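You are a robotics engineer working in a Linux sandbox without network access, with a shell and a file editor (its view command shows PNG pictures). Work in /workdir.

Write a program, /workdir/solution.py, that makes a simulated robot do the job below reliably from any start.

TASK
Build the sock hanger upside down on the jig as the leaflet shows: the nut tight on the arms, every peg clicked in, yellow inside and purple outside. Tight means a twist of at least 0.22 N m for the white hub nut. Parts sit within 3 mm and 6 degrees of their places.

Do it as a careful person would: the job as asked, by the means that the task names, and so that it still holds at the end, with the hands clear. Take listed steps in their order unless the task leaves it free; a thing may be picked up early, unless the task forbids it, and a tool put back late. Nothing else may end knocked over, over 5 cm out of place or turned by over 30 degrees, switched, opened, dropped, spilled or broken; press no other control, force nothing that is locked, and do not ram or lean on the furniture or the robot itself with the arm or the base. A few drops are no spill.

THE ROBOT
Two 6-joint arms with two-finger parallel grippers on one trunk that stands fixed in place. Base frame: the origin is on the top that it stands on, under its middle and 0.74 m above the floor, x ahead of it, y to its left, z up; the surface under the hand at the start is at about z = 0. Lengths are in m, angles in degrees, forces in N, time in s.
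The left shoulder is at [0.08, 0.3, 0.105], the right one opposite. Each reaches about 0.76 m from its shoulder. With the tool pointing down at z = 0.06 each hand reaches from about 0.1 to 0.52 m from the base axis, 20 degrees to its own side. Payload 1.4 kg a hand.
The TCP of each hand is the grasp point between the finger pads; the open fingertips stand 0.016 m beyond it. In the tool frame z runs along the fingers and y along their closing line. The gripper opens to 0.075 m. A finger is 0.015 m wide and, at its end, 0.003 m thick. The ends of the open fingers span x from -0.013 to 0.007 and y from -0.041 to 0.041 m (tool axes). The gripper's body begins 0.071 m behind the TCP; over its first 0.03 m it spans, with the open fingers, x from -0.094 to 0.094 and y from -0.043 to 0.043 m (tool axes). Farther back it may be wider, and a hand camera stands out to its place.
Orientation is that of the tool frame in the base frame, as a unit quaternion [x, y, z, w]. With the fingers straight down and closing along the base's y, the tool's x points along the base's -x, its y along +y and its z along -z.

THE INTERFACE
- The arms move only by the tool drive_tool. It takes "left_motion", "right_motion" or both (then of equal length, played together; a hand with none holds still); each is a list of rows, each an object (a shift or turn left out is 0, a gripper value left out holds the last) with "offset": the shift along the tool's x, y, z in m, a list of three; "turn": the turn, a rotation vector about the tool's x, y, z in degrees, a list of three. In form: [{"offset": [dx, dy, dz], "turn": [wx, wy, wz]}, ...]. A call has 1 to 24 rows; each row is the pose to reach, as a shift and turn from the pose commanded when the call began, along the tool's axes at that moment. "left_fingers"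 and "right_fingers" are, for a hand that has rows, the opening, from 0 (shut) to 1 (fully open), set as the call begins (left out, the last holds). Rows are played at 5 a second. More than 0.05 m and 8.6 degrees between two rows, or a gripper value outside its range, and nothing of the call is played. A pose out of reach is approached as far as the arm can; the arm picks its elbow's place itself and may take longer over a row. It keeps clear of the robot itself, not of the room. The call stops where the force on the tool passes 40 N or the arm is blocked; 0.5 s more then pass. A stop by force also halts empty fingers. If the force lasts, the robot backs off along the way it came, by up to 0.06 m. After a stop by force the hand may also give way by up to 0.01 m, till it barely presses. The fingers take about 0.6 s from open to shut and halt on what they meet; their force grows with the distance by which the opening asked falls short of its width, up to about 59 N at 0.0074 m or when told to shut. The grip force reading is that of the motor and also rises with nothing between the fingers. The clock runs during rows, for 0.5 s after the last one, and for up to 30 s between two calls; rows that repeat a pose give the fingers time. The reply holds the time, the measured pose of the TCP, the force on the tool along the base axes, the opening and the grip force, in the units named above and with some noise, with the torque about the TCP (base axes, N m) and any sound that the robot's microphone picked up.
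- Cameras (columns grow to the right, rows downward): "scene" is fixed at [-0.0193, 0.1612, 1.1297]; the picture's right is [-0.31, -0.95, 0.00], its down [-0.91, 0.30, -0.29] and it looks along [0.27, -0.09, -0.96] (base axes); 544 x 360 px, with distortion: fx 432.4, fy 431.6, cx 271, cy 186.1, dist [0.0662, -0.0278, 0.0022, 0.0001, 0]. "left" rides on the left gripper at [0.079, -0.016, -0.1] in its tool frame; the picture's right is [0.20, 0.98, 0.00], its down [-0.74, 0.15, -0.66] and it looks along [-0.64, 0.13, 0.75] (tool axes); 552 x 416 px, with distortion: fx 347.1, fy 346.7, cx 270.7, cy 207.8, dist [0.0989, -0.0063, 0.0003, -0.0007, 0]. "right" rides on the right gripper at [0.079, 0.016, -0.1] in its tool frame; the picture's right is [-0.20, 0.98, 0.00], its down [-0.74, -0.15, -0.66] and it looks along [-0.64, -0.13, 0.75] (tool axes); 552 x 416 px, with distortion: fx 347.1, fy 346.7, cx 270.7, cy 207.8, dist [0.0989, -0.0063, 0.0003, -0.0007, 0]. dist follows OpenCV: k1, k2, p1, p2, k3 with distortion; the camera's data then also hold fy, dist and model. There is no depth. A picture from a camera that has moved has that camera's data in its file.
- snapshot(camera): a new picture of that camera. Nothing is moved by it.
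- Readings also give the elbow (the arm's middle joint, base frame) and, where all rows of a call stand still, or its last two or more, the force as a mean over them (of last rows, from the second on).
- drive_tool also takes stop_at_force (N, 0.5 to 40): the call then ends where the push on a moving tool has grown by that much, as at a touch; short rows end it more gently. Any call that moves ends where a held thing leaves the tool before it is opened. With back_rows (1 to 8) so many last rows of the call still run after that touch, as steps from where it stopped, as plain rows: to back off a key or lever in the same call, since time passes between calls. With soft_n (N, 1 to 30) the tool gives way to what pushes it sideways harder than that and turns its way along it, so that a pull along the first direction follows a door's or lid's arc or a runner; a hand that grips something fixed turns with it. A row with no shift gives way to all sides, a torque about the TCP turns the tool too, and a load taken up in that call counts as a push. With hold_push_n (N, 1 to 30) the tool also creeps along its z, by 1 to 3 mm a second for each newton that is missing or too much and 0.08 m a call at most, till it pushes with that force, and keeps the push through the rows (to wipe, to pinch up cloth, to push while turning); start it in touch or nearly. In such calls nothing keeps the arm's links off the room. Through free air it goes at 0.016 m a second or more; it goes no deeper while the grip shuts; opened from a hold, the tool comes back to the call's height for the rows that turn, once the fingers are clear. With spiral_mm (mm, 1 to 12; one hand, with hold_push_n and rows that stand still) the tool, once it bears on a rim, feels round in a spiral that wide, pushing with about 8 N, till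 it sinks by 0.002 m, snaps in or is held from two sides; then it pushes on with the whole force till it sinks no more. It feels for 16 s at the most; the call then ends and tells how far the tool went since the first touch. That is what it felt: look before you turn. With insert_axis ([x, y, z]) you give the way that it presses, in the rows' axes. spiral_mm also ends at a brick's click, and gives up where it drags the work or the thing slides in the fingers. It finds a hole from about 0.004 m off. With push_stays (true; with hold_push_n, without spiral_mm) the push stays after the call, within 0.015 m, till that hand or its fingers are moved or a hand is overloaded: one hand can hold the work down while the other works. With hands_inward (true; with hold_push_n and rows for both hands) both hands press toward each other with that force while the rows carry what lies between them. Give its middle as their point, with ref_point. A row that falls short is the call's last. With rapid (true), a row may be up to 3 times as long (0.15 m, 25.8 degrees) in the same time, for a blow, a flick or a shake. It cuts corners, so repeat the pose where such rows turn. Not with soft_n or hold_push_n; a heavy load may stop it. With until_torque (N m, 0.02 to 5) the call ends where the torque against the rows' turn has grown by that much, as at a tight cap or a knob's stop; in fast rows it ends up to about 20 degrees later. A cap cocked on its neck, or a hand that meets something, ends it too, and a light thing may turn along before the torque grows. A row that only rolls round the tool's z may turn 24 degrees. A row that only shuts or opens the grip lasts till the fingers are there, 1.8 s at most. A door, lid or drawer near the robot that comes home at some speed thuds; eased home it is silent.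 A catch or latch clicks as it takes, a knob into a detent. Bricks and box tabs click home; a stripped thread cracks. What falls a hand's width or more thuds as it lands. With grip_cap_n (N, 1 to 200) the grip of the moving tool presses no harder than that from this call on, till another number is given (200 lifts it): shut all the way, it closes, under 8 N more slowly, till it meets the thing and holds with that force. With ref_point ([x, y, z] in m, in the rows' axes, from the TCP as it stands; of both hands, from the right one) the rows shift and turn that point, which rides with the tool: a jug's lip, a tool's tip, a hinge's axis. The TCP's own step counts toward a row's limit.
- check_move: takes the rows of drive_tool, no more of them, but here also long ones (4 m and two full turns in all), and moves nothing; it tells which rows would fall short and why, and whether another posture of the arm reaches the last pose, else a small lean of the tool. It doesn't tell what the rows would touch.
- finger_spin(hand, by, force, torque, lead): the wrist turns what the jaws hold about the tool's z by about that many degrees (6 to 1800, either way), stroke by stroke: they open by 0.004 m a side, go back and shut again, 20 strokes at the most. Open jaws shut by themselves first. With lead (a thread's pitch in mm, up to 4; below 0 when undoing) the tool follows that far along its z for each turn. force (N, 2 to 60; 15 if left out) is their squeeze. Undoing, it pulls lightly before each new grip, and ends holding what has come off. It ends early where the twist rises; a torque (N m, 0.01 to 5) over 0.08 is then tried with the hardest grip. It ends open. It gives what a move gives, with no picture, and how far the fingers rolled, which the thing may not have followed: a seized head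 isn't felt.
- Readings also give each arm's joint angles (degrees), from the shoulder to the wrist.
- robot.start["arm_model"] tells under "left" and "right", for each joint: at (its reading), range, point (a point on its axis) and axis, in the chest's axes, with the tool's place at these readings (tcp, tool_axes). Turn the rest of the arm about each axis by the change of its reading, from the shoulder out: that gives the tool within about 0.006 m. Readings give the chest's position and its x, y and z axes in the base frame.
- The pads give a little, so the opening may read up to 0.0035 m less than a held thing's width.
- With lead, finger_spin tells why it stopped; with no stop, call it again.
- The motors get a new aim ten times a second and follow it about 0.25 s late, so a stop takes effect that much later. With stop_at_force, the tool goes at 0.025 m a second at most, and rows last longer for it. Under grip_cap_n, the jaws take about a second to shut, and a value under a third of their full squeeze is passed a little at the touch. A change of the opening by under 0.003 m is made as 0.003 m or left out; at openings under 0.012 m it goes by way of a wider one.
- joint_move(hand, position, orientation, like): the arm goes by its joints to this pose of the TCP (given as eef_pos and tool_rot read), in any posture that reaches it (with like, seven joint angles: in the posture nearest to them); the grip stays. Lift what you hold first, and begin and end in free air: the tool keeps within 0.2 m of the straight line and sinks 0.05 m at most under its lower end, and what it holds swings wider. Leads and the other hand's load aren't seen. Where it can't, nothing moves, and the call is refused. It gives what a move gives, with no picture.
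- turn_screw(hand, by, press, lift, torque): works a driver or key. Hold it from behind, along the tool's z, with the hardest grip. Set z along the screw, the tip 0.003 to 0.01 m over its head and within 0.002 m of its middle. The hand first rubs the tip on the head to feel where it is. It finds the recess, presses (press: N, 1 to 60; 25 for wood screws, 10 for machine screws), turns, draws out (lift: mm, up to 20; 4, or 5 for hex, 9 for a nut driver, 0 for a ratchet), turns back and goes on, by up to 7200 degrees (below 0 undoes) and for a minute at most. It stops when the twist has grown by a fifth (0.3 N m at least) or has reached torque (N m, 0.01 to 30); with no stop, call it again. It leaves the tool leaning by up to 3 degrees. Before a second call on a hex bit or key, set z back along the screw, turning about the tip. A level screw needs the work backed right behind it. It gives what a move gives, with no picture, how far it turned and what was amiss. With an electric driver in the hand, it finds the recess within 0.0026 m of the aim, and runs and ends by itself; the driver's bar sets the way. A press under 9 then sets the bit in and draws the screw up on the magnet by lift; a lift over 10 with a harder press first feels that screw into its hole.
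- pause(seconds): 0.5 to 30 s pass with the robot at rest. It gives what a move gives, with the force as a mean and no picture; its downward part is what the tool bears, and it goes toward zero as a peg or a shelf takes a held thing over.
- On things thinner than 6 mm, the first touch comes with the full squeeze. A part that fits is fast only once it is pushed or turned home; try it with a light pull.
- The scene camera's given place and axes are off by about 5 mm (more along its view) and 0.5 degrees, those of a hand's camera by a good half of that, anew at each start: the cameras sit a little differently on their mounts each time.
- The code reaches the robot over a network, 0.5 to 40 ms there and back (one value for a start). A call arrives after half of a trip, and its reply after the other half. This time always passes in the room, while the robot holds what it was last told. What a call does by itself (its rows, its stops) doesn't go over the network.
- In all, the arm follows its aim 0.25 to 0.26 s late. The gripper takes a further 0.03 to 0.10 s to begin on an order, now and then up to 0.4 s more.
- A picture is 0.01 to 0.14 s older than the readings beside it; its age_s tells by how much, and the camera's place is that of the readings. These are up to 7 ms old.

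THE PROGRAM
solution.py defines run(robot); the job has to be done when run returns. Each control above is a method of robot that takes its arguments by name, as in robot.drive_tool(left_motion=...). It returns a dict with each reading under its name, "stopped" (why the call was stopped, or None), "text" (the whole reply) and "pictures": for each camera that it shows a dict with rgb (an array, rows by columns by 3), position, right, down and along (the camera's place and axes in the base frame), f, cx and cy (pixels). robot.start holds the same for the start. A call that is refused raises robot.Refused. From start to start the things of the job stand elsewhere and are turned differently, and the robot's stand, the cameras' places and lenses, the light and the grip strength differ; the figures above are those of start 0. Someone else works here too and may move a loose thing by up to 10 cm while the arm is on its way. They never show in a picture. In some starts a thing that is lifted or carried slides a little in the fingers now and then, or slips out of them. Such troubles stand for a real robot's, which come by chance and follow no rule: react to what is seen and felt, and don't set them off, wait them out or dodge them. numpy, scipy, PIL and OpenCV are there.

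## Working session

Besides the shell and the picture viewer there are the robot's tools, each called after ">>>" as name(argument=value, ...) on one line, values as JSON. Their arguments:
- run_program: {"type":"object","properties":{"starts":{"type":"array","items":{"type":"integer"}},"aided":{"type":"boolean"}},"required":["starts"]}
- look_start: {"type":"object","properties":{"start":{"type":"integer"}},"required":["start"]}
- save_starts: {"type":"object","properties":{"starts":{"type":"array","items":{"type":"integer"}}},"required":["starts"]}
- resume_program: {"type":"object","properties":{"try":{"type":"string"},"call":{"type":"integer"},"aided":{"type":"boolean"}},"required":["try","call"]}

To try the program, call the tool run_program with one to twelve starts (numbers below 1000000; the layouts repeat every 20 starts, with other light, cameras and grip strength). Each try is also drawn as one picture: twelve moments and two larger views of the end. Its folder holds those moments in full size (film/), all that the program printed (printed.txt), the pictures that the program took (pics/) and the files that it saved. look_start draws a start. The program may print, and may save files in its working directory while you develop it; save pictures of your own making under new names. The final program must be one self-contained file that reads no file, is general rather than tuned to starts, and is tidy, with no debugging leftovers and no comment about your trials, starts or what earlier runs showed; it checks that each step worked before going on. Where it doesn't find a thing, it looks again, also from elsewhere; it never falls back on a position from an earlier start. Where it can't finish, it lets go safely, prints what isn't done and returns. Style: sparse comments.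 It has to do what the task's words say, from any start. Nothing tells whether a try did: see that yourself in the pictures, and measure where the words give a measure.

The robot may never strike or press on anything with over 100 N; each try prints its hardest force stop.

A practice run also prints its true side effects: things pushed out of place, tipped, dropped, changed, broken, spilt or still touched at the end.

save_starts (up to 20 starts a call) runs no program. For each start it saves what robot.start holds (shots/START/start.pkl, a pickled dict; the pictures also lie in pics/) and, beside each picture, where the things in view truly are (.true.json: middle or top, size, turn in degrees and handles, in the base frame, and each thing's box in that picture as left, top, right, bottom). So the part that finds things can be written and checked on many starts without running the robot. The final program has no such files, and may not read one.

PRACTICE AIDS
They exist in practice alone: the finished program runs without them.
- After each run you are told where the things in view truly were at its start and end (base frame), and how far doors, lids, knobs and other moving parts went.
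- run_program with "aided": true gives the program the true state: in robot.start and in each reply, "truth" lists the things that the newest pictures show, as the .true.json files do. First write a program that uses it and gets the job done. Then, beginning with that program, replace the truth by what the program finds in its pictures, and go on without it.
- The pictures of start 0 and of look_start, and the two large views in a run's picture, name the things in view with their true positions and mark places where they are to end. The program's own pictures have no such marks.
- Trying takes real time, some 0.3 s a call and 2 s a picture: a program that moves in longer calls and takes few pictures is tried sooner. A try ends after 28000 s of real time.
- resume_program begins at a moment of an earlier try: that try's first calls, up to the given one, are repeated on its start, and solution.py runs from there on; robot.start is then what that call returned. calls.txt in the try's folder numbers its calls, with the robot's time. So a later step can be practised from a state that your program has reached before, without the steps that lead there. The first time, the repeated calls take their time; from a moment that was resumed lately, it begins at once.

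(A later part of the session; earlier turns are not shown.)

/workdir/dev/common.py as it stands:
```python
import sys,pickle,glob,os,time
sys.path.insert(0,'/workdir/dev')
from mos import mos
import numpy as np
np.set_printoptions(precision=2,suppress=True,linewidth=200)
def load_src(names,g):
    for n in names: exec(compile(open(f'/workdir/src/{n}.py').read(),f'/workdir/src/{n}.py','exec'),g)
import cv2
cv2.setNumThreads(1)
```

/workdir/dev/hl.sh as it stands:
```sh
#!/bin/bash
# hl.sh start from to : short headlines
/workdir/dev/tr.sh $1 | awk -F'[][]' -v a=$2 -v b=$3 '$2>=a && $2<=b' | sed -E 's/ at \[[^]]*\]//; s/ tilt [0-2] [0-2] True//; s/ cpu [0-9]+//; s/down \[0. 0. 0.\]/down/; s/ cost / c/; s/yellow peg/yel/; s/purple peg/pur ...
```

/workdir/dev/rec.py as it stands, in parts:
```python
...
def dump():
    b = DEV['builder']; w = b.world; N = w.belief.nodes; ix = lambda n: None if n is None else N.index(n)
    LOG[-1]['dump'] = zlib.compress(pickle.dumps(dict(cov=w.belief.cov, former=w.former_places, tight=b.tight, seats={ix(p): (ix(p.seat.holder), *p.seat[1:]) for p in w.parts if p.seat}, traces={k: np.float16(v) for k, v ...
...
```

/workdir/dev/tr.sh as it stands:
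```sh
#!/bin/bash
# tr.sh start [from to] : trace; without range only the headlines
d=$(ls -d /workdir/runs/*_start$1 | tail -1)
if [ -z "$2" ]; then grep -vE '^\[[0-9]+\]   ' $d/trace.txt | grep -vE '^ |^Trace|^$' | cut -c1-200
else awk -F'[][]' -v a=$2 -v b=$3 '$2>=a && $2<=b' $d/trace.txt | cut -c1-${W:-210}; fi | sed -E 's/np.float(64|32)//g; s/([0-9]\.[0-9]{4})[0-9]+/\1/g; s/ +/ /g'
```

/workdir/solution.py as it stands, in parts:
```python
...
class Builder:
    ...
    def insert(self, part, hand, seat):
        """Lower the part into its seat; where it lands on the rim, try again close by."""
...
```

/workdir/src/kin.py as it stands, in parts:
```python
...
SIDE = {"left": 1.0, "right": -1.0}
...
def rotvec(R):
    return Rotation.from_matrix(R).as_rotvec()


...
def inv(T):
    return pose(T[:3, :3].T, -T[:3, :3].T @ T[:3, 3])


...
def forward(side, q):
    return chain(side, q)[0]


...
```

```bash
cd /workdir; cat > dev/q3.py <<'E'
from off import *
np.set_printoptions(precision=1,suppress=True,linewidth=200)
rows=[]
for d in sorted(glob.glob('/workdir/runs/0[345]*_start*/log.pkl')):
    try: L=pickle.load(open(d,'rb'))
    except Exception as e: continue
    for k,e in enumerate(L):
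        if e.get('call')!='drive_tool' or e.get('cmd') is None: continue
        r=e['r']
        if not isinstance(r,dict): continue
        side='left' if 'left_motion' in e['kw'] else 'right'
        if side+'_joint angles' not in r: continue
        q=np.delete(r[side+'_joint angles'],2); c=np.array(e['cmd'])
        F=np.linalg.norm(r[side+'_ft_force'])
        rows.append((d.split('/')[-2],k,side,q,c,F,bool(r['stopped']),any('reach' in x for x in r),r[side+'_gripper_width'],r[side+'_grip_force']))
    del L
pickle.dump(rows,open('/workdir/dev/q3.pkl','wb'))
print(len(rows))
E
cd dev; time python q3.py
```

```text
8874
real	0m7.877s
user	0m3.570s
sys	0m1.243s
```

```bash
cd /workdir/dev; cat > q4.py <<'E'
import pickle, numpy as np
np.set_printoptions(precision=1,suppress=True,linewidth=200)
R=pickle.load(open('q3.pkl','rb'))
print(sorted(set(r[0] for r in R)))
Q=np.array([r[3] for r in R]); C=np.array([r[4] for r in R]); F=np.array([r[5] for r in R])
for lo,hi in ((0,20),(20,24),(24,28),(28,32),(32,36),(36,42),(42,50),(50,70),(70,180)):
    m=(C[:,2]>=lo)&(C[:,2]<hi)
    if m.sum(): print(lo,hi,m.sum(),'F med/90/max',np.percentile(F[m],[50,90,100]),'j4 lag 90/max',np.percentile(abs(C-Q)[m,3],[90,100]), 'j3 lag', np.percentile(abs(C-Q)[m,2],[90,100]))
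for r in R:
    if r[4][2]<30: print(r[0],r[1],r[2],r[3],r[4]-r[3],round(r[5]),r[6],r[7],r[8])
E
python q4.py | cut -c1-170 | head -90
```

```text
['031_start102', '031_start106', '031_start109', '031_start112', '031_start115', '032_start102', '032_start106', '032_start109', '032_start115', '039_start120', '040_star
0 20 4 F med/90/max [ 7.  10.5 11.7] j4 lag 90/max [14.4 14.8] j3 lag [7.2 7.9]
20 24 21 F med/90/max [3.3 8.  8.9] j4 lag 90/max [1.4 2. ] j3 lag [2.8 3.2]
24 28 31 F med/90/max [ 2.7  8.5 10.5] j4 lag 90/max [ 2.1 10. ] j3 lag [2.  5.5]
28 32 27 F med/90/max [ 6.3  9.5 10.9] j4 lag 90/max [1.1 1.6] j3 lag [1.6 2.3]
32 36 66 F med/90/max [ 2.9 10.4 12.2] j4 lag 90/max [0.8 2. ] j3 lag [1.3 2.1]
36 42 166 F med/90/max [ 2.8  9.9 20. ] j4 lag 90/max [1.2 8.9] j3 lag [1.5 5. ]
42 50 233 F med/90/max [ 2.5  9.1 25.2] j4 lag 90/max [0.8 9.4] j3 lag [1.1 6.1]
50 70 1340 F med/90/max [ 2.   6.9 21.5] j4 lag 90/max [ 0.6 22.8] j3 lag [ 0.8 49.5]
70 180 6986 F med/90/max [ 1.4  3.8 24.4] j4 lag 90/max [ 0.6 36.4] j3 lag [ 0.5 32.7]
042_start146 2 left [ 2.2 65.3 24.2 45.5 88.3 98.8] [-0.1  0.5 -0.4 -0.  -0.   0.2] 9 False False 0.0042
042_start146 15 left [ 2.3 66.7 22.4 46.3 88.3 98.8] [-0.2 -1.   1.7 -1.  -0.1  0.2] 4 False False 0.0042
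042_start146 18 left [ 2.2 66.7 22.4 46.3 88.2 98.8] [-0.1 -1.1  2.  -1.1  0.   0.2] 1 False False 0.0042
043_start146 2 left [ 2.3 65.1 24.5 45.6 88.4 98.7] [-0.2  0.7 -0.7 -0.1 -0.1  0.3] 2 False False 0.0042
043_start146 14 left [ 1.6 78.7 23.5 15.4 76.  77.8] [ 0.1  0.9 -1.2  0.7  0.2  0.1] 1 False False 0.0
043_start146 17 left [ 1.8 80.1 24.6 13.8 76.2 77.8] [ 0.1 -0.4  0.4 -0.4  0.   0.1] 7 False False 0.0
043_start146 18 left [-3.8 76.5 20.6 44.7 73.8 72. ] [-0.5 -0.7  3.   0.4  0.7 -0.4] 2 False False 0.0
043_start146 19 left [-4.  74.5 22.9 42.6 73.1 72.1] [-0.3 -0.2 -0.1 -0.1 -0.2  0.1] 3 False False 0.0
043_start146 20 left [-4.1 73.9 24.2 41.6 73.  72.1] [-0.2  0.4 -1.4  0.9 -0.1  0.1] 1 False False 0.004
043_start146 28 left [-4.8 74.5 29.7 23.1 67.3 84.6] [-0.1 -0.  -0.1 -0.7 -0.3 -0.1] 1 False False 0.0
043_start146 48 left [-13.3  65.1  27.5  73.5  96.3  77.6] [-0.1 -0.5  0.8 -0.7  0.3  0.2] 4 False False 0.0
043_start146 49 left [-13.3  63.9  30.6  71.5  96.5  77.6] [-0.1  0.7 -2.3  1.3  0.1  0.2] 2 False False 0.004
043_start146 75 left [-16.4  61.8  26.7  82.1  90.8   3.7] [ 0.3 -0.2  0.4 -0.2  0.3 -0.4] 7 False False 0.0279
043_start146 85 left [-16.3  62.4  29.5  78.5  91.1   3.1] [ 0.1  0.  -0.4  0.2 -0.   0.1] 7 False False 0.0139
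044_start146 2 left [ 2.2 67.2 20.6 47.5 88.4 98.7] [-0.1 -1.4  3.2 -2.  -0.1  0.3] 6 False False 0.0042
044_start146 15 left [ 2.3 65.3 24.  45.2 88.4 98.9] [-0.2  0.3  0.3  0.  -0.2  0.1] 2 False False 0.0042
044_start146 18 left [ 2.3 65.1 25.5 44.5 88.4 98.9] [-0.2  0.5 -1.   0.7 -0.2  0.1] 2 False False 0.0042
045_start146 2 left [ 2.2 66.5 21.3 47.5 88.3 98.5] [-0.1 -0.7  2.5 -2.  -0.   0.5] 1 False False 0.0042
045_start146 11 left [ 1.7 80.3 21.2 18.1 73.9 86.2] [ 0.1 -0.1  0.5 -0.4  0.5  0. ] 2 False False 0.0
045_start146 14 left [ 1.9 80.5 24.4 15.1 74.5 86.2] [ 0.1 -0.4  0.3 -0.3 -0.1  0. ] 5 False False 0.0
045_start146 15 left [ 2.1 79.1 26.8 13.5 74.4 86.4] [-0.1  1.  -2.1  1.3  0.  -0.2] 8 False False 0.0
045_start146 18 left [-9.4 68.  26.  59.5 69.9 74.1] [-0.1  1.2 -1.9  1.1  0.1  0.1] 0 False False 0.0
045_start146 26 left [-13.7  62.4  27.5  80.5  83.5  70.8] [-0.   1.  -0.8  0.6 -0.2 -0. ] 2 False False 0.0
045_start146 28 left [-13.7  62.8  27.3  80.6  83.4  70.8] [-0.   0.6 -0.6  0.5 -0.1 -0. ] 2 False False 0.004
045_start146 54 left [ -5.8  68.3  29.3  37.9  70.9 -10.7] [ 0.   0.8 -1.7  1.2 -0.1  0.1] 10 False False 0.0132
046_start146 2 left [ 2.3 65.5 24.7 45.1 88.3 98.7] [-0.2  0.3 -0.9  0.4 -0.   0.3] 4 False False 0.0042
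046_start146 5 left [  8.3  54.4  26.   54.8  92.6 -74.3] [ 0.2  1.3 -2.8  1.4  0.2 -0.1] 8 False False 0.0042
046_start146 11 left [ 1.7 80.  21.9 17.8 74.4 86.1] [ 0.1  0.5 -0.8  0.2 -0.   0.1] 9 False False 0.0
046_start146 14 left [ 2.  80.8 23.1 15.6 74.3 86.2] [ 0.1 -0.5  1.1 -0.5  0.1  0. ] 6 False False 0.0
046_start146 17 left [-9.6 70.5 20.8 62.1 69.8 74.3] [-0.1  0.1 -0.1 -0.1  0.2 -0.1] 1 False False 0.0
046_start146 19 left [-9.6 70.5 20.7 62.1 69.8 74.3] [-0.1  0.1  0.  -0.1  0.2 -0.1] 2 False False 0.004
046_start146 20 left [-3.8 58.  25.7 66.9 88.5 98.2] [ 0.2  0.8 -2.1  1.1  0.3  0. ] 8 False False 0.004
046_start146 23 left [-3.7 58.6 23.6 67.9 88.8 98.1] [ 0.1  0.2 -0.   0.1  0.   0.1] 2 False False 0.042
046_start146 41 left [-13.8  66.9  26.9  52.   41.6 -63.5] [-0.2  0.7 -1.2  0.5 -0.2 -0.4] 10 False False 0.0044
046_start146 44 left [-13.9  67.2  26.6  51.8  41.6 -63.6] [-0.1  0.4 -0.9  0.7 -0.2 -0.3] 4 False False 0.0
046_start146 45 left [-3.2 56.2 30.3 41.4 90.  85.2] [ 0.1  0.2 -0.4  0.2  0.2  0. ] 9 False False 0.0
046_start146 46 left [ 0.5 66.3 27.9 51.5 93.  86.8] [ 0.2  1.8 -3.5  2.1  0.4  0.3] 1 False False 0.0
048_start219 141 right [-49.1  56.1  28.   65.9  88.9  94.7] [-0.1  0.7 -1.6  0.9  0.   0.2] 8 False False 0.0039
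057_start400 616 right [48.  51.5 26.7 77.5 97.4 18. ] [-0.1  0.9 -0.7  0.4 -0.1 -0.4] 2 False False 0.011
057_start400 618 right [48.1 51.7 27.7 77.1 97.1 17.4] [-0.   0.4 -1.   0.5 -0.1 -0. ] 1 False False 0.011
057_start400 619 right [48.  51.5 28.2 76.9 96.8 17.3] [ 0.1  0.6 -1.5  0.7  0.2  0.1] 1 False False 0.011
057_start400 620 right [48.1 52.  27.5 77.3 97.1 17.3] [-0.   0.1 -0.8  0.3 -0.1  0.1] 1 False False 0.011
057_start400 621 right [48.1 53.4 24.7 79.  97.1 17.4] [ 0.  -1.3  2.  -1.4 -0.1 -0. ] 1 False False 0.011
057_start400 634 right [48.3 53.  24.6 78.2 96.8 16.8] [ 0.1  0.4 -0.2  0.4 -0.   0.1] 4 False False 0.011
057_start404 973 left [67.8 55.6 30.1 68.3 91.5  9.8] [-0.   0.8 -1.1  0.9  0.1 -0.1] 1 False False 0.0112
057_start404 985 left [67.8 58.  26.6 70.2 91.3  9. ] [ 0.2 -1.1  1.6 -0.9 -0.1  0. ] 9 False False 0.011
057_start404 1204 left [67.7 55.5 30.4 67.8 91.4  9.8] [-0.   1.1 -1.6  1.3 -0.1 -0.2] 5 False False 0.011
057_start404 1238 left [68.2 58.  27.2 69.6 92.6  9.6] [ 0.1 -1.2  1.2 -0.6 -0.5 -0.3] 8 False False 0.011
057_start407 734 right [ 45.7  48.8  28.4  79.2  84.8 -14.9] [ 0.2  0.4  0.   0.2 -0.1 -0.3] 8 False False 0.0149
057_start413 697 right [ 39.6  54.4  21.8  76.1  79.6 -21.4] [ 0.1 -0.   0.  -0.3 -0.  -0.3] 5 False False 0.0152
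057_start413 700 right [ 39.8  53.5  25.6  73.7  79.7 -21.8] [ 0.2 -0.3  0.5 -0.4  0.3  0. ] 8 False False 0.0152
057_start413 702 right [ 39.9  56.1  20.6  76.1  80.1 -21.5] [ 0.  -0.4  0.3 -0.2 -0.1  0.1] 5 False False 0.0152
057_start413 703 right [ 40.   55.   22.4  74.9  80.  -21.4] [-0.1  0.7 -1.5  1.   0.  -0. ] 6 False False 0.0152
057_start413 704 right [ 39.8  55.   23.   74.8  79.8 -21.5] [ 0.1  0.7 -2.1  1.1  0.2  0.1] 2 False False 0.0152
057_start413 705 right [ 39.9  56.6  19.9  77.   80.3 -21.3] [-0.1 -0.9  1.  -1.1 -0.3 -0.1] 3 False False 0.0152
057_start413 987 left [ 61.4  58.3  26.7  72.1 115.6  53.1] [-0.1  0.6 -0.9  0.4  0.1 -0.1] 3 False False 0.0152
057_start413 1084 left [66.  54.5 30.8 76.4 90.5  2.7] [ 0.1  1.  -2.1  1.6  0.2  0.2] 3 False False 0.0294
057_start413 1094 left [66.2 56.4 28.5 76.8 90.1 -0.5] [-0.1  1.2 -1.8  1.1  0.1 -0.1] 4 False False 0.0148
057_start413 2066 left [33.7 46.8 21.6 73.4 90.6 -4.2] [ 0.1  2.  -2.  10.4  0.   0.1] 8 False False 0.0256
057_start413 2068 left [33.7 50.6 25.4 70.3 90.9 -4.2] [ 0.1 -1.8 -5.8 13.5 -0.3  0.1] 12 True False 0.0198
057_start413 2069 left [33.7 50.1 25.8 71.5 90.9 -4.1] [-0.   0.5 -0.4 -1.2  0.  -0.1] 7 False False 0.0112
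057_start413 2104 left [34.2 46.2 21.9 73.1 89.3 -7.1] [-0.   3.3 -3.9 11.4 -0.  -0. ] 6 False False 0.026
057_start413 2106 left [34.4 50.1 25.9 69.7 89.5 -7.1] [-0.2 -0.6 -7.9 14.8 -0.2 -0. ] 1 True False 0.02
057_start413 2107 left [34.3 49.2 26.2 71.9 89.1 -7. ] [ 0.1  0.9 -0.3 -2.2  0.4 -0.1] 3 False False 0.0116
057_start413 2353 left [18.3 52.5 27.5 70.  94.9 65.5] [ 0.   1.6 -1.3  7.8 -0.  -0. ] 10 False False 0.0
057_start413 2355 left [18.2 54.5 31.7 67.8 94.9 65.5] [ 0.1 -0.4 -5.5 10.  -0.  -0. ] 2 True False 0.004
057_start418 755 right [44.8 47.6 30.8 82.1 94.4 11.5] [-0.1  0.7 -0.9  0.3 -0.2 -0.5] 4 False False 0.0109
057_start418 960 right [44.4 50.  26.5 74.  96.1  9.4] [ 0.   1.2 -2.   0.9 -0.  -0.2] 1 False False 0.0109
```

```bash
cd /workdir; cat dev/mk.sh; cat dev/x_hand.py; cat dev/rec.py | head -70; sed -n '/^class Linkage/,/^class [A-K,M-Z]/p' src/world.py | head -90
```

```text
#!/bin/bash
# mk.sh [extra files]: dev build
cd /workdir; cat src/{kin,shape,models,vision,world,motion,plan,look}.py "$@" dev/rec.py > solution.py; python3 -B -c "import solution"


def _drill(self):
    global PARKED
    world = self.world
    left, right = self.hands
    self.lookout.survey(); self.lookout.calibrate()
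    home = PARKED
    for roll, sway in ((-100, 90), (-10, 90), (80, 90), (115, 70)):
        right.park()
        q = left.joints_for(downward((0.27, 0.12, 0.2), -40, 0)); q[5] = roll; q[4] = sway
        left.travel(q, 0.03 if roll != -10 else 0.075)
        PARKED = left.posture.joints.copy()
        spot = apply(left.pose, (-0.044, 0, -0.12))
        room = Room(right); eye, ray = right.camera.local[:3, 3], right.camera.local[:3, :3] @ unit((0, -0.25, 1))
        opts = []
        for lean, sw, rl, dist in itertools.product(range(0, 110, 10), range(-40, 41, 20), (-100, -50, 0, 50, 100), (.27, .32)):
            yaw = heading(spot - right.foot)
            R = about(direction(yaw + 90), -lean) @ about(direction(yaw), sw) @ downward(spot, yaw + rl)[:3, :3]
            T = pose(R, spot - R @ (eye + dist * ray))
            if right.solve(T)[1] > 5 and T[2, 3] > .12 and room.pose_clearance(T) > .015: opts.append((T, R @ ray, dist))
        out = []
        for want in ((0.3, 1, 0), (1, .7, 0), (-.3, 1, 0), (.5, 1, -.6), (.5, 1, .5)):
            T, r, d = max(opts, key=lambda o: o[1] @ unit(want) - o[2])
            try:
                right.travel(T, NEARLY_SHUT); v = right.picture(); note('look', v)
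                LOG[-1]['left'] = dict(tool=left.pose, links=left.links(left.posture.joints)[1], opening=left.posture.opening, q=left.posture.joints); out.append(len(LOG) - 1)
            except Setback as s: out.append('x')
        print(roll, *out)
        right.travel(home.copy()); PARKED = home
Builder.build = _drill
Builder.undone = lambda s: ['drill']


# ---- DEV recorder
import pickle, time, sys, traceback, zlib
np.set_printoptions(precision=2, suppress=True, linewidth=200)
LOG = []; TXT = []; DEV = {}
def say(*a):
    TXT.append(f"[{len(LOG)-1}] " + ' '.join(str(x) if not isinstance(x, float) else f'{x:.4g}' for x in a))
def note(kind, *a):
    if kind == 'fit':
        v, t, fit, share, doubt, x = a
        DEV.setdefault('fits', []).append(f"{str(t)[:3]}{'*' if t is getattr(v.hand,'load',0) else ''} {fit.score*100:.0f} s{share*100:.0f} r{doubt:.0f} x{x:.0f}")
    elif kind == 'play':
        h, trouble = a; r = h.reply; s = h.side
        LOG[-1]['cmd'] = h.command; LOG[-1]['q'] = h.posture.joints
        extra = {k: v for k, v in r.items() if not k.startswith(('left_', 'right_', 'chest')) and 'joints allow' not in k and k not in ('clock', 'text', 'pictures', 'stopped', 'truth')}
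        say('  ', s[0], r['clock'], 'tcp', h.pose[:3, 3] * 1e3, 'lag', (forward(s, h.command)[:3, 3] - r[s + '_eef_pos']) * 1e3, 'F', r.get(s + '_mean force', r[s + '_ft_force']), 'M', r[s + '_moment'], 'w', r[s + '_gripper_width'], r[s + '_grip_force'], trouble or '', extra or '')
    elif kind == 'look':
        v = a[0]; w = v.hand.world; b = inv(v.camera)
        LOG[-1]['state'] = dict(cam=v.camera, tool=v.hand.pose, opening=v.posture.opening, things={k: t.pose for k, t in enumerate(w.things) if t.known}, hands=[(h.errors.copy(), h.parent.local, h.camera.local) for h in sorted((v.hand, v.hand.other), key=lambda h: h.side)])
        f = DEV.pop('fits', []); pg = [x for x in f if x[:4] in ('yel ', 'pur ')]; ok = [x for x in pg if int(x.split()[1]) > 60 and int(x.split('x')[-1]) < 20]
        say('  look', '|'.join(x for x in f if x not in ok)[-420:], f'+{len(ok)}pegs')
    elif kind == 'move':
        dump(); p, m = a
        if DROPS and m.hand.load and DEV.setdefault('drops', 0) < 4 and DEV['rng'].random() < DROPS[p.kind.name]: DEV['drops'] += 1; DEV['drop'] = m.hand.side
        say('PUT ' if m.hand.load else 'PICK', p, p.centre, m.hand.side, 'cost', float(m.cost), 'w', m.grasp.width, 'at', apply(m.grasp.tool, PAD) * 1e3, 'lean', round(angle((p.pose @ m.grasp.tool)[:3, 2], -UP)), round(angle((m.seat.pose @ m.grasp.tool)[:3, 2], -UP)), 'to', m.seat.pose[:3, 3], 'tilt', round(angle(p.pose[:3, 2], UP)), round(angle(m.seat.pose[:3, 2], UP)), m.seat.final, 'cpu', round(time.process_time()))
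    elif kind == 'drag':
        dump(); say('DRAG', *a)
    elif kind == 'mark':
        dump(); say('MARK')
    elif kind == 'settle':
        TXT[-1] += f' settle {a[0]}'
    elif kind == 'setback':
        dump(); say('SETBACK', a[0], [f.name for f in traceback.extract_tb(a[0].__traceback__)][1:])
    elif kind == 'found':
        say('  found', a[1], a[1].centre)
    else:
        say(kind, *a)
ATTRS = 'local errors posture command exact clearest share last_place'.split()
def dump():
    b = DEV['builder']; w = b.world; N = w.belief.nodes; ix = lambda n: None if n is None else N.index(n)
    LOG[-1]['dump'] = zlib.compress(pickle.dumps(dict(cov=w.belief.cov, former=w.former_places, tight=b.tight, seats={ix(p): (ix(p.seat.holder), *p.seat[1:]) for p in w.parts if p.seat}, traces={k: np.float16(v) for k, v in w.traces.items()}, nodes=[({a: tuple(getattr(n, a)) if a == 'posture' else getattr(n, a) for a in ATTRS if hasattr(n, a)}, ix(n.parent), ix(getattr(n, 'load', None))) for n in N])))
def undump(b, blob):
    D = pickle.loads(zlib.decompress(blob)); w = b.world; N = w.belief.nodes; w.former_places = D['former']; w.traces = {k: np.float64(v) for k, v in D['traces'].items()}
    for n, (A, p, l) in zip(N, D['nodes']):
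        for a, v in A.items(): setattr(n, a, Posture(*v) if a == 'posture' else v)
        n.parent = None if p is None else N[p]
        if l is not None: n.load = N[l]
    for h in b.hands: h.take(h.posture)
    b.tight = D.get('tight')
    for k, s in D.get('seats', {}).items(): N[k].seat = Seat(N[s[0]], *s[1:])
    w.belief.cov = D['cov']
RESUME = None
CAP = 4000
DROPS = None
if RESUME:
    Lookout.survey = lambda s: undump(DEV['builder'], __import__('base64').b64decode(RESUME[min(RESUME, key=lambda c: abs(c - LOG[0]['r']['clock']))])); Lookout.calibrate = lambda s: None
class Rec:
    def __init__(s, robot):
        s.robot = robot; s.start = robot.pause(seconds=.5) if RESUME else robot.start; s.Refused = robot.Refused
        DEV['rng'] = np.random.default_rng(int(abs(sum(s.start['left_eef_pos']) * 1e4)))
        LOG.append(dict(call='start', r=s.pack(s.start)))
    def pack(s, r):
        r = dict(r); r['pictures'] = {k: dict(p, rgb=cv2.imencode('.png', p['rgb'])[1]) for k, p in (r.get('pictures') or {}).items()}
        return r
    def __getattr__(s, name):
        def f(**kw):
            side = DEV.get('drop')
            if side and side + '_motion' in kw:
                del DEV['drop']; rows = kw[side + '_motion']; n = DEV['rng'].integers(1, len(rows) + 1); still = [{}] * 2
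class Linkage(Node):
    """An arm's true tool pose: each joint has an offset, a sag, a backlash and a drift."""

    def __init__(self, belief, side):
        super().__init__(belief, 24)
        self.side, self.foot = side, np.array([0.06, 0.3 * SIDE[side], 0.0])
        self.parent, self.camera = Node(belief), Node(belief)
        self.camera.parent = self
        tool, points, axes = chain(side, USUAL_JOINTS)
        self.recentring = -twists(points - tool[:3, 3], axes)[:3] * (0, 0, 0, 1, 0.8, 0.8)
        self.parts = [Thing(belief, kind, "black") for kind in (*FINGERS, RAIL)]
        self.posture = self.load = self.other = None
        self.forget()

    def forget(self):
        """Go back to what is usual for such an arm."""
        self.parent.local = spun(flat(0.002, 0, 0, 0), (0, 1, 0), -0.9, self.foot + 0.064 * UP)
        self.camera.local = CAMERA_MOUNT[self.side]
        self.errors = np.zeros((4, 6))
        self.errors[0, 1:3], self.errors[2, 0] = 0.25, 0.09
        self.errors[1] = 0, 0.05, 0, 0.5, 1.27, 0
        self.doubt()

    def doubt(self, share=1.0):
        """Give up all, or a share, of the trust in what has been learned about the arm."""
        if share == 1:
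            for node in (self, self.parent, self.camera):
                self.belief.reset(node, 0)
        offset, sag = (0.6, 0.5, 0.5, 2, 1.6, 2.7), (0, 0.02, 0.02, 0.12, 0.2, 0.2)
        deviations = share * np.r_[offset, sag, 0.04, [0.02] * 5, DRIFT]
        self.belief.cov[self.slot, self.slot] += np.diag(deviations ** 2)
        self.parent.loosen(share ** 2 * spread(4, 3, 2, 0.2, 0.4, 0), pose(None, self.foot))
        self.camera.loosen(share ** 2 * spread(2.7, 2.7, 4, 0.2, 0.2, 0.2))

    def read(self, reply):
        q = np.delete(reply[f"{self.side}_joint angles"], 2)
        tool, points, axes = chain(self.side, q)
        J = twists(points - tool[:3, 3], axes)[:3] * 1000
        miss = (reply[f"{self.side}_eef_pos"] - tool[:3, 3]) * 1000
        q = q + J.T @ np.linalg.solve(J @ J.T + 4 * np.eye(3), miss)
        slack = self.slack_at(q) if self.posture else np.zeros(6)
        self.take(Posture(q, slack, reply[f"{self.side}_gripper_width"]))

    def slack_at(self, q):
        return np.clip(self.posture.slack - (q - self.posture.joints) / 0.17, -1, 1)

    def drift_kept(self, q):
        return np.exp(-abs(q - self.posture.joints) / 3)

    def bias_at(self, q):
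        causes = np.ones(6), gravity_torques(self.side, q), self.slack_at(q), self.drift_kept(q)
        return (self.errors * causes).sum(0)

    def take(self, posture):
        if self.posture:
            kept = self.drift_kept(posture.joints)
            drift = np.arange(self.slot.stop - 6, self.slot.stop)
            self.errors[3] *= kept
            self.belief.cov[drift] *= kept[:, None]
            self.belief.cov[:, drift] *= kept
            self.belief.cov[drift, drift] += (1 - kept ** 2) * DRIFT ** 2
        self.posture = posture
        self.causes = np.array([np.ones(6), gravity_torques(self.side, posture.joints),
                                posture.slack, np.ones(6)])
        for part, s in zip(self.parts, (0.5, -0.5, 0)):
            part.parent, part.local = self, pose(None, (0, s * posture.opening, 0))
        self.correct(np.zeros(24))

    def correct(self, change):
        self.errors += change.reshape(4, 6)
        self.bias = (self.errors * self.causes).sum(0)
        tool, *self.joint_axes = chain(self.side, self.posture.joints + self.bias)
        self.local = shifted(tool, self.recentring @ self.errors[0])

    def links(self, q):
        """The tool's pose, and the centres of spheres that cover the arm."""
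        tool, (_, shoulder, elbow, nod, wrist, _), axes = chain(self.side, q + self.bias)
        crook = elbow + 0.06 * about(axes[2], -76.2) @ unit(nod - elbow)
        centres = [*np.linspace(shoulder, elbow, 6), *np.linspace(crook, nod, 4),
                   wrist + 0.066 * SIDE[self.side] * axes[4]]
        return self.base @ tool, apply(self.base, centres)

    @property
    def base(self):
        return self.parent.pose @ pose(None, self.recentring @ self.errors[0])

    def own_jacobian(self):
        J = np.tile(twists(*self.joint_axes), 4) * self.causes.ravel()
        J[:3, :6] += self.recentring
        return adjoint(self.parent.pose) @ J
```

```bash
cd /workdir; cat > dev/x_sing.py <<'E'


def run(robot):
    np.set_printoptions(precision=1, suppress=True, linewidth=200)
    side = 'left'
    def q_of(r): return np.delete(r[side + '_joint angles'], 2)
    def goto(q):
        T = forward(side, np.array(q, float))
        return robot.joint_move(hand=side, position=T[:3, 3].tolist(), orientation=Rotation.from_matrix(T[:3, :3]).as_quat().tolist(), like=list(np.insert(q, 2, 0.)))
    def rows(a, b, n):
        back = inv(forward(side, np.array(a, float)))
        ms = [back @ forward(side, q) for q in np.linspace(a, b, n + 1)[1:]]; ms += ms[-1:]
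        return robot.drive_tool(left_motion=[dict(offset=m[:3, 3].tolist(), turn=np.degrees(rotvec(m[:3, :3])).tolist()) for m in ms])
    goto([10, 0, 70, 70, 90, 0])
    A = [33.8, 45.1, 33.8, 73.7, 90.5, -4.1]
    for name, a, b, n in (('same', A, [33.75, 48.76, 19.63, 83.82, 90.6, -4.1], 1),
                          ('slow', A, [33.75, 48.76, 19.63, 83.82, 90.6, -4.1], 6),
                          ('j3=26', A, [33.75, 46, 26, 80, 90.6, -4.1], 1),
                          ('high', [33.8, 30, 33.8, 73.7, 90.5, -4.1], [33.75, 33.7, 19.63, 83.82, 90.6, -4.1], 1),
                          ('j4=50', [33.8, 45.1, 33.8, 43.7, 90.5, -4.1], [33.75, 48.76, 19.63, 53.82, 90.6, -4.1], 1)):
        try:
            r = goto(a); r = rows(a, b, n)
            out = [q_of(r) - b]
            for _ in range(2):
                r = robot.pause(seconds=1); out.append(q_of(r) - b)
            print(name, *[o[1:4] for o in out], r['left_ft_force'], r['stopped'])
        except robot.Refused as e: print(name, 'refused', str(e)[:80])
E
cat src/kin.py dev/x_sing.py > solution.py; python3 -B -c "import solution"
```

```text
(no output)
```

>>> run_program(starts=[413], aided=true)

```text
start 413: the program ran to its end; ended at 26 s after 21 calls; force stops 2, the hardest at 40 N; side effects: none; picture: runs/058_start413/film.png
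truly, at the start (base frame, m): hanger hub middle [0.454, -0.235, 0.029], turned -27.0 degrees; hanger arm middle [0.202, 0.29, 0.008], turned -133.0 degrees; hanger arm middle [0.288, 0.421, 0.008], turned -85.0 degrees; hanger arm middle [0.348, 0.449, 0.008], turned -86.0 degrees; hanger arm middle [0.43, 0.293, 0.008], turned 8.0 degrees; hanger arm middle [0.476, 0.516, 0.008], turned 101.0 degrees; hanger arm middle [0.556, 0.384, 0.008], turned 60.0 degrees; white hub nut middle [0.679, -0.189, 0.011], turned 166.0 degrees; yellow hanger peg middle [0.277, -0.14, 0.037], turned -90.0 degrees; yellow hanger peg middle [0.325, -0.19, 0.037], turned -90.0 degrees; yellow hanger peg middle [0.277, -0.24, 0.037], turned -90.0 degrees; yellow hanger peg middle [0.325, -0.29, 0.037], turned -90.0 degrees; yellow hanger peg middle [0.373, -0.19, 0.037], turned -90.0 degrees; yellow hanger peg middle [0.373, -0.24, 0.037], turned -90.0 degrees; purple hanger peg middle [0.277, -0.19, 0.037], turned -90.0 degrees; purple hanger peg middle [0.277, -0.29, 0.037], turned -90.0 degrees
truly, at the end (base frame, m): hanger hub middle [0.454, -0.235, 0.029], turned -27.0 degrees; hanger arm middle [0.202, 0.29, 0.008], turned -133.0 degrees; hanger arm middle [0.288, 0.421, 0.008], turned -85.0 degrees; hanger arm middle [0.348, 0.449, 0.008], turned -86.0 degrees; hanger arm middle [0.43, 0.293, 0.008], turned 8.0 degrees; hanger arm middle [0.476, 0.516, 0.008], turned 101.0 degrees; hanger arm middle [0.556, 0.384, 0.008], turned 60.0 degrees; white hub nut middle [0.679, -0.189, 0.011], turned 166.0 degrees; yellow hanger peg middle [0.277, -0.14, 0.037], turned -90.0 degrees; yellow hanger peg middle [0.325, -0.19, 0.037], turned -90.0 degrees; yellow hanger peg middle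 [0.277, -0.24, 0.037], turned -90.0 degrees; yellow hanger peg middle [0.325, -0.29, 0.037], turned -90.0 degrees; yellow hanger peg middle [0.373, -0.19, 0.037], turned -90.0 degrees; yellow hanger peg middle [0.373, -0.24, 0.037], turned -90.0 degrees; purple hanger peg middle [0.277, -0.19, 0.037], turned -90.0 degrees; purple hanger peg middle [0.277, -0.29, 0.037], turned -90.0 degrees
same [-0.2 -0.9 -9.6] [ -0.6   2.7 -12.4] [  1.9   7.1 -13. ] [-8.8, 6.3, -8.2] stopped (left hand): the force on the tool passed its limit at 40 N (the readings are from after the stop); the commanded pose is now the measured one
slow [  2.4   6.2 -13.2] [  2.5   7.2 -12.8] [  2.5   7.2 -12.8] [-11.7, 7.8, -8.6] None
j3=26 [-0.7  0.1 -6.5] [ 0.1  0.  -5.8] [ 0.1  0.  -5.8] [0.1, -0.7, -1.0] None
high [-1.6  0.7 -7.8] [-0.9  0.5 -7.7] [-0.9  0.6 -7.7] [-0.7, -0.3, -0.6] None
j4=50 [ 2.2 -1.8  1.9] [1.4 5.8 1.7] [2. 6. 2.] [4.7, -3.2, 2.1] stopped (left hand): the force on the tool passed its limit at 40 N (the readings are from after the stop); the commanded pose is now the measured one
```

```bash
cd /workdir/dev; cat > q5.py <<'E'
import pickle, numpy as np
np.set_printoptions(precision=1,suppress=True,linewidth=200)
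R=pickle.load(open('q3.pkl','rb'))
print('413 left, j4>75')
seen=set()
for r in R:
    if r[0]=='057_start413' and r[2]=='left' and r[4][3]>75:
        key=tuple(np.round(r[4]/6))
        if key not in seen: seen.add(key); print(r[1],r[4],(r[3]-r[4])[1:4])
print('all with big j4 lag, no stop')
for r in R:
    if abs(r[4]-r[3])[3]>4 and not r[6] and not r[7] and r[9]<3: print(r[0],r[1],r[2],r[4],(r[3]-r[4]),round(r[5]))
E
python q5.py | cut -c1-170 | head -70
```

```text
413 left, j4>75
17 [ 68.8 -10.6 105.6  80.   90.3 -16.2] [ 0.3 -0.3 -0.1]
20 [ 50.9 -20.2 113.1  84.1  89.3  71. ] [ 0.2 -0.1 -0.2]
23 [30.2 -2.6 98.6 79.  89.6 25.2] [-0.1  0.3  0. ]
26 [ 18.8  -5.7 101.8  79.   90.8 -51.3] [ 0.4 -0.4  0.1]
29 [-20.   -1.5  97.5  79.1  90.   -0. ] [-0.4  0.4 -0.1]
35 [-70.  -14.1 103.5  75.6  90.   -0. ] [-0.  -0.2 -0.4]
38 [-50.9 -20.2 113.1  84.1  90.7 -71. ] [ 0.2 -0.2 -0. ]
85 [-20.8  23.1  83.   82.3  87.9 -99.3] [-0.3  0.3 -0.5]
88 [  1.6  33.   86.5  76.1 124.  -19.7] [-0.6  0.5 -0.3]
91 [-37.2  23.7  82.3  82.5  92.1  85.2] [ 0.5 -0.  -0.4]
165 [12.5 41.  60.  79.  47.2 61.8] [ 0.7 -1.2 -1.4]
172 [31.3 34.  61.7 76.8 79.2 87.2] [-0.3  0.1 -0.4]
183 [-38.2  12.3  94.8  75.9 116.9  53.2] [ 0.3 -0.2 -0.4]
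232 [-33.2  25.9  74.1  80.9  70.7  72.2] [-0.3  0.2 -0.1]
261 [  1.   -1.  106.8  77.6 107.  -75.1] [ 0.4 -0.5  0.2]
276 [19.2 39.2 54.  80.  89.3 43.7] [-17.9  29.7 -11.9]
338 [-11.7  17.7 109.1  81.   78.  -19.9] [ 0.2 -0.2 -0.1]
363 [ 35.4  23.9  78.2  76.6  97.6 -59.9] [-0.4  0.6 -0.5]
366 [ -4.5  11.5  93.1  77.  108.  -81.2] [ 0.5 -0.4  0.2]
423 [21.2 19.1 69.3 76.8 65.4 75. ] [ 0.5  0.  -0. ]
426 [-0.4 18.  80.1 82.6 70.5 72.5] [ 0.3 -0.3 -0.3]
429 [18.7  3.4 88.4 75.7 64.9 69.9] [ 0.4 -0.5  0.4]
478 [33.  22.6 68.7 83.9 99.3 97.4] [-0.5  0.6 -0.7]
481 [32.  21.  77.6 76.2 99.3 96.2] [0.3 0.1 0.1]
486 [32.  21.2 77.5 75.2 99.4 89.5] [-0.2  0.2 -0.1]
490 [31.7 21.2 78.1 75.7 98.7 96.4] [-0.2  0.1 -0.2]
499 [31.6 20.8 78.5 75.5 98.6 96.4] [ 0.2 -0.2  0.1]
614 [32.7 22.1 72.5 80.5 98.4 97.4] [-0.5  0.6 -0.5]
754 [ 69.7  49.3  40.8  75.5 108.1  63.3] [-0.7  0.4 -0.1]
888 [ 49.6  29.9  49.2  76.8  78.2 -37.8] [-0.1  0.1 -0.1]
1027 [-19.6  -0.8 113.4  82.3  44.5  23.8] [-0.2  0.2 -0.2]
1030 [ 35.1 -10.7  93.   75.7  90.3  -1.8] [0.3 0.1 0.3]
1033 [ 48.9 -10.9  94.2  81.7 113.   63.1] [ 0.3 -0.2 -0.2]
1036 [ 71.8  -7.3 100.3  82.3 114.4 -62. ] [-0.   0.  -0.2]
1039 [ 86.6   2.8 110.6  81.6 144.   28.1] [-0.3 -0.1  0.7]
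1048 [-13.4   5.5 111.5  79.7  52.8  36.6] [-0.2  0.2 -0.2]
1084 [66.1 55.5 28.7 78.  90.7  2.9] [-1.   2.1 -1.6]
1094 [66.1 57.6 26.7 77.9 90.2 -0.6] [-1.2  1.8 -1.1]
1096 [ 38.2  -6.2 103.2  75.1  80.3 -88. ] [-0.2 -0.2  0.2]
1111 [ 35.8  -3.9  98.7  79.6  79.  -91.3] [-0.2  0.4 -0.4]
1113 [ 34.6  -2.6  90.8  86.2  79.  -92.4] [-0.5  0.7 -2. ]
1175 [13.5  9.3 79.  75.2 90.9  6.1] [-0.2  0.3 -0.1]
1178 [13.8 11.7 80.7 80.9 89.4 87.7] [-0.1 -0.1  0. ]
1206 [33.3 45.5 32.  75.1 89.9 -5.1] [-0.1  1.  -0.3]
1220 [32.5 46.2 30.8 75.6 90.9 -2.5] [-1.2  1.5 -1. ]
1246 [12.9 26.5 58.9 79.5 65.6 75.8] [-0.2  0.2 -0.5]
1270 [ 40.1  32.2  52.2  76.8 111.6  54. ] [-0.4  0.7 -0.6]
1293 [ 72.    7.4  83.6  79.2 114.3 -73.6] [ 0.4 -0.3  0.1]
1313 [ 53.1  13.7  73.8  75.2  88.  -11. ] [-0.2  0.5 -0.3]
1359 [38.  -6.6 95.1 75.3 92.3  4.8] [-0.3  0.5 -0.3]
1381 [35.5 -7.  95.4 75.2 90.6 -1.3] [-0.   0.3 -0.3]
1406 [24.4  3.  90.4 79.8 89.4 87.6] [-0.3  0.4 -0.4]
1422 [ 14.6  30.7  50.1  77.5  75.  -50.1] [-1.1  1.2 -0.6]
1425 [ 2.1 17.8 71.2 77.  65.4 73.4] [ 0.3 -0.   0. ]
1441 [ 51.3  35.5  42.5  81.  104.6  42.7] [-0.2  0.1 -0.2]
1468 [ 47.3  19.   61.4  77.3  91.3 -48.4] [-0.4  0.6  0.1]
1474 [ 27.    7.8  78.7  77.4  66.  -21.4] [-0.3  0.4 -0.5]
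1520 [-1.3  6.4 82.9 77.7 65.3 21.2] [ 0.4 -0.4  0.1]
1630 [ 27.1   8.5  77.8  77.4  66.1 -21.3] [-0.1  0.9 -0.5]
1769 [20.4 17.5 63.5 76.9 88.9 42.6] [ 0.3 -0.1  0.3]
1938 [ 15.   31.3  49.   78.2  75.4 -49.8] [-1.   1.1 -0.8]
2005 [  12.7   20.3   62.5   76.9   68.2 -110.5] [-0.8  1.1 -0.8]
2008 [53.5  8.7 73.7 75.5 90.3 -2.1] [ 0.4 -0.5  0.4]
2066 [33.8 48.8 19.6 83.8 90.6 -4.1] [ -2.    2.  -10.4]
2070 [ 53.   29.   54.9  82.6 113.8 -82.1] [ 10.9 -27.9  -3.5]
2140 [28.9 19.9 62.  75.8 88.4 91.7] [-0.3  0.1 -0.1]
2175 [35.7 -3.3 94.1 76.7 93.7 -1.1] [ 1.2  2.6 -2.3]
2221 [ 63.8  19.2  83.1  83.3 130.4  35.6] [-0.6  0.4 -0.2]
2224 [10.4 10.  90.5 80.8 70.8 70.5] [-0.4  0.2 -0.4]
```

```bash
cd /workdir; cat > dev/x_sing.py <<'E'


def run(robot):
    np.set_printoptions(precision=1, suppress=True, linewidth=200)
    for side in SIDE:
        def q_of(r): return np.delete(r[side + '_joint angles'], 2)
        def goto(q):
            T = forward(side, np.array(q, float))
            return robot.joint_move(hand=side, position=T[:3, 3].tolist(), orientation=Rotation.from_matrix(T[:3, :3]).as_quat().tolist(), like=list(np.insert(q, 2, 0.)))
        def rows(a, b, n):
            back = inv(forward(side, np.array(a, float)))
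            ms = [back @ forward(side, q) for q in np.linspace(a, b, n + 1)[1:]]; ms += ms[-1:]
            return robot.drive_tool(**{side + '_motion': [dict(offset=m[:3, 3].tolist(), turn=np.degrees(rotvec(m[:3, :3])).tolist()) for m in ms]})
        for j1, j2, j4, j6 in ((33, 40, 82, -4), (0, 40, 82, -4), (33, 40, 82, 60), (33, 40, 70, -4), (33, 40, 55, -4)) if side == 'left' else ((33, 40, 82, -4), (0, 40, 70, -4)):
            goto([10, 0, 70, 70, 90, 0])
            a = np.array([j1, j2 - 15, 55, j4 - 5, 90, j6], float); goto(a); out = []
            for j3 in (45, 36, 30, 26, 23, 20):
                b = np.array([j1, j2, j3, j4, 90, j6], float)
                r = rows(a, b, 5 if j3 == 45 else 2); a = b
                if not r['stopped']: r = robot.pause(seconds=.5)
                d = q_of(r) - b
                out.append(f"{d[2]:.0f}/{d[3]:.0f}/{np.linalg.norm(r[side + '_moment']):.1f}" + ('!' if r['stopped'] else ''))
                if r['stopped']: break
            print(side[0], j1, j4, j6, *out)
        goto([10, 0, 70, 70, 90, 0]); goto([-50, -15, 100, 70, 90, 0])
E
cat src/kin.py dev/x_sing.py > solution.py; python3 -B -c "import solution"
```

```text
(no output)
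```

>>> run_program(starts=[413,402], aided=true)

```text
start 413: the program ran to its end; ended at 111 s after 98 calls; force stops 1, the hardest at 40 N; side effects: none; picture: runs/059_start413/film.png
truly, at the start (base frame, m): hanger hub middle [0.454, -0.235, 0.029], turned -27.0 degrees; hanger arm middle [0.202, 0.29, 0.008], turned -133.0 degrees; hanger arm middle [0.288, 0.421, 0.008], turned -85.0 degrees; hanger arm middle [0.348, 0.449, 0.008], turned -86.0 degrees; hanger arm middle [0.43, 0.293, 0.008], turned 8.0 degrees; hanger arm middle [0.476, 0.516, 0.008], turned 101.0 degrees; hanger arm middle [0.556, 0.384, 0.008], turned 60.0 degrees; white hub nut middle [0.679, -0.189, 0.011], turned 166.0 degrees; yellow hanger peg middle [0.277, -0.14, 0.037], turned -90.0 degrees; yellow hanger peg middle [0.325, -0.19, 0.037], turned -90.0 degrees; yellow hanger peg middle [0.277, -0.24, 0.037], turned -90.0 degrees; yellow hanger peg middle [0.325, -0.29, 0.037], turned -90.0 degrees; yellow hanger peg middle [0.373, -0.19, 0.037], turned -90.0 degrees; yellow hanger peg middle [0.373, -0.24, 0.037], turned -90.0 degrees; purple hanger peg middle [0.277, -0.19, 0.037], turned -90.0 degrees; purple hanger peg middle [0.277, -0.29, 0.037], turned -90.0 degrees
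truly, at the end (base frame, m): hanger hub middle [0.454, -0.235, 0.029], turned -27.0 degrees; hanger arm middle [0.348, 0.449, 0.008], turned -86.0 degrees; hanger arm middle [0.43, 0.293, 0.008], turned 8.0 degrees; hanger arm middle [0.476, 0.516, 0.008], turned 101.0 degrees; hanger arm middle [0.556, 0.384, 0.008], turned 60.0 degrees; yellow hanger peg middle [0.277, -0.14, 0.037], turned -90.0 degrees; yellow hanger peg middle [0.325, -0.19, 0.037], turned -90.0 degrees; yellow hanger peg middle [0.277, -0.24, 0.037], turned -90.0 degrees; yellow hanger peg middle [0.325, -0.29, 0.037], turned -90.0 degrees; yellow hanger peg middle [0.373, -0.19, 0.037], turned -90.0 degrees; yellow hanger peg middle [0.373, -0.24, 0.037], turned -90.0 degrees; purple hanger peg middle [0.277, -0.19, 0.037], turned -90.0 degrees; purple hanger peg middle [0.277, -0.29, 0.037], turned -90.0 degrees; purple hanger peg middle [0.325, -0.14, 0.037], turned -90.0 degrees; purple hanger peg middle [0.325, -0.24, 0.037], turned -90.0 degrees; purple hanger peg middle [0.373, -0.14, 0.037], turned -90.0 degrees
l 33 82 -4 1/-2/0.2 2/-4/0.3 0/-5/0.5 -1/-7/0.5 1/-9/0.8 2/-8/0.6
l 0 82 -4 1/-4/0.3 1/-7/0.5 -1/-9/0.7 4/-11/0.9 6/-13/0.0!
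l 33 82 60 1/-2/0.1 1/-4/0.3 0/-5/0.4 0/-7/0.6 2/-7/0.5 0/-7/0.6
l 33 70 -4 1/-1/0.1 1/-1/0.0 -1/1/0.1 1/-1/0.0 0/0/0.1 2/1/0.1
l 33 55 -4 0/-0/0.1 1/-1/0.1 0/0/0.0 1/-0/0.0 2/-1/0.0 3/1/0.0!
r 33 82 -4 0/0/0.1 1/-0/0.1 2/-1/0.0 0/0/0.0 1/-0/0.0 -2/1/0.0
r 0 70 -4 0/0/0.0 2/-1/0.1 1/-0/0.0 1/-0/0.0 -2/2/0.0 1/-0/0.0

start 402: the program ran to its end; ended at 115 s after 102 calls; force stops 0; side effects: none; picture: runs/059_start402/film.png
truly, at the start (base frame, m): hanger hub middle [0.495, -0.245, 0.056], turned -90.0 degrees; hanger arm middle [0.245, 0.248, 0.008], turned 80.0 degrees; hanger arm middle [0.438, 0.224, 0.008], turned 135.0 degrees; hanger arm middle [0.353, 0.213, 0.008], turned 80.0 degrees; hanger arm middle [0.443, 0.415, 0.008], turned 16.0 degrees; hanger arm middle [0.573, 0.316, 0.008], turned -111.0 degrees; white hub nut middle [0.459, -0.44, 0.011], turned 70.0 degrees; yellow hanger peg middle [0.277, -0.24, 0.037], turned -90.0 degrees; yellow hanger peg middle [0.325, -0.29, 0.037], turned -90.0 degrees; yellow hanger peg middle [0.277, -0.34, 0.037], turned -90.0 degrees; yellow hanger peg middle [0.325, -0.39, 0.037], turned -90.0 degrees; yellow hanger peg middle [0.373, -0.29, 0.037], turned -90.0 degrees; yellow hanger peg middle [0.373, -0.34, 0.037], turned -90.0 degrees; purple hanger peg middle [0.277, -0.29, 0.037], turned -90.0 degrees; purple hanger peg middle [0.277, -0.39, 0.037], turned -90.0 degrees; purple hanger peg middle [0.325, -0.24, 0.037], turned -90.0 degrees
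truly, at the end (base frame, m): hanger hub middle [0.495, -0.245, 0.056], turned -90.0 degrees; hanger arm middle [0.438, 0.224, 0.008], turned 135.0 degrees; hanger arm middle [0.353, 0.213, 0.008], turned 80.0 degrees; hanger arm middle [0.443, 0.415, 0.008], turned 16.0 degrees; hanger arm middle [0.573, 0.316, 0.008], turned -111.0 degrees; white hub nut middle [0.459, -0.44, 0.011], turned 70.0 degrees; yellow hanger peg middle [0.277, -0.24, 0.037], turned -90.0 degrees; yellow hanger peg middle [0.325, -0.29, 0.037], turned -90.0 degrees; yellow hanger peg middle [0.277, -0.34, 0.037], turned -90.0 degrees; yellow hanger peg middle [0.325, -0.39, 0.037], turned -90.0 degrees; yellow hanger peg middle [0.373, -0.29, 0.037], turned -90.0 degrees; yellow hanger peg middle [0.373, -0.34, 0.037], turned -90.0 degrees; purple hanger peg middle [0.277, -0.29, 0.037], turned -90.0 degrees; purple hanger peg middle [0.277, -0.39, 0.037], turned -90.0 degrees; purple hanger peg middle [0.325, -0.24, 0.037], turned -90.0 degrees; purple hanger peg middle [0.325, -0.34, 0.037], turned -90.0 degrees
l 33 82 -4 0/-0/0.0 1/-0/0.0 0/-0/0.1 -0/-1/0.2 1/-1/0.1 -1/-2/0.2
l 0 82 -4 0/-0/0.0 -1/-0/0.1 0/-1/0.1 1/-2/0.2 1/-3/0.3 3/-4/0.2
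l 33 82 60 -0/-0/0.0 0/0/0.1 0/-0/0.1 0/-0/0.0 -5/-2/0.4 -2/-2/0.2
l 33 70 -4 0/-0/0.0 0/-0/0.0 1/-0/0.0 -0/-0/0.0 -1/0/0.1 1/-0/0.0
l 33 55 -4 0/-0/0.0 -1/1/0.1 0/-0/0.0 2/-1/0.1 0/-0/0.0 -4/2/0.0
r 33 82 -4 1/-0/0.0 -1/0/0.0 0/-0/0.0 2/-1/0.0 -0/0/0.0 4/-2/0.0
r 0 70 -4 1/-1/0.0 -0/0/0.0 1/-0/0.0 1/-0/0.0 2/-1/0.0 -1/0/0.0
```

```bash
cd /workdir; bash dev/hl.sh 413 1100 2070 | grep -vE 'PICK|PUT|click|down|gripped' | head -120
```

```text
grep: /workdir/runs/059_start413/trace.txt: No such file or directory
```

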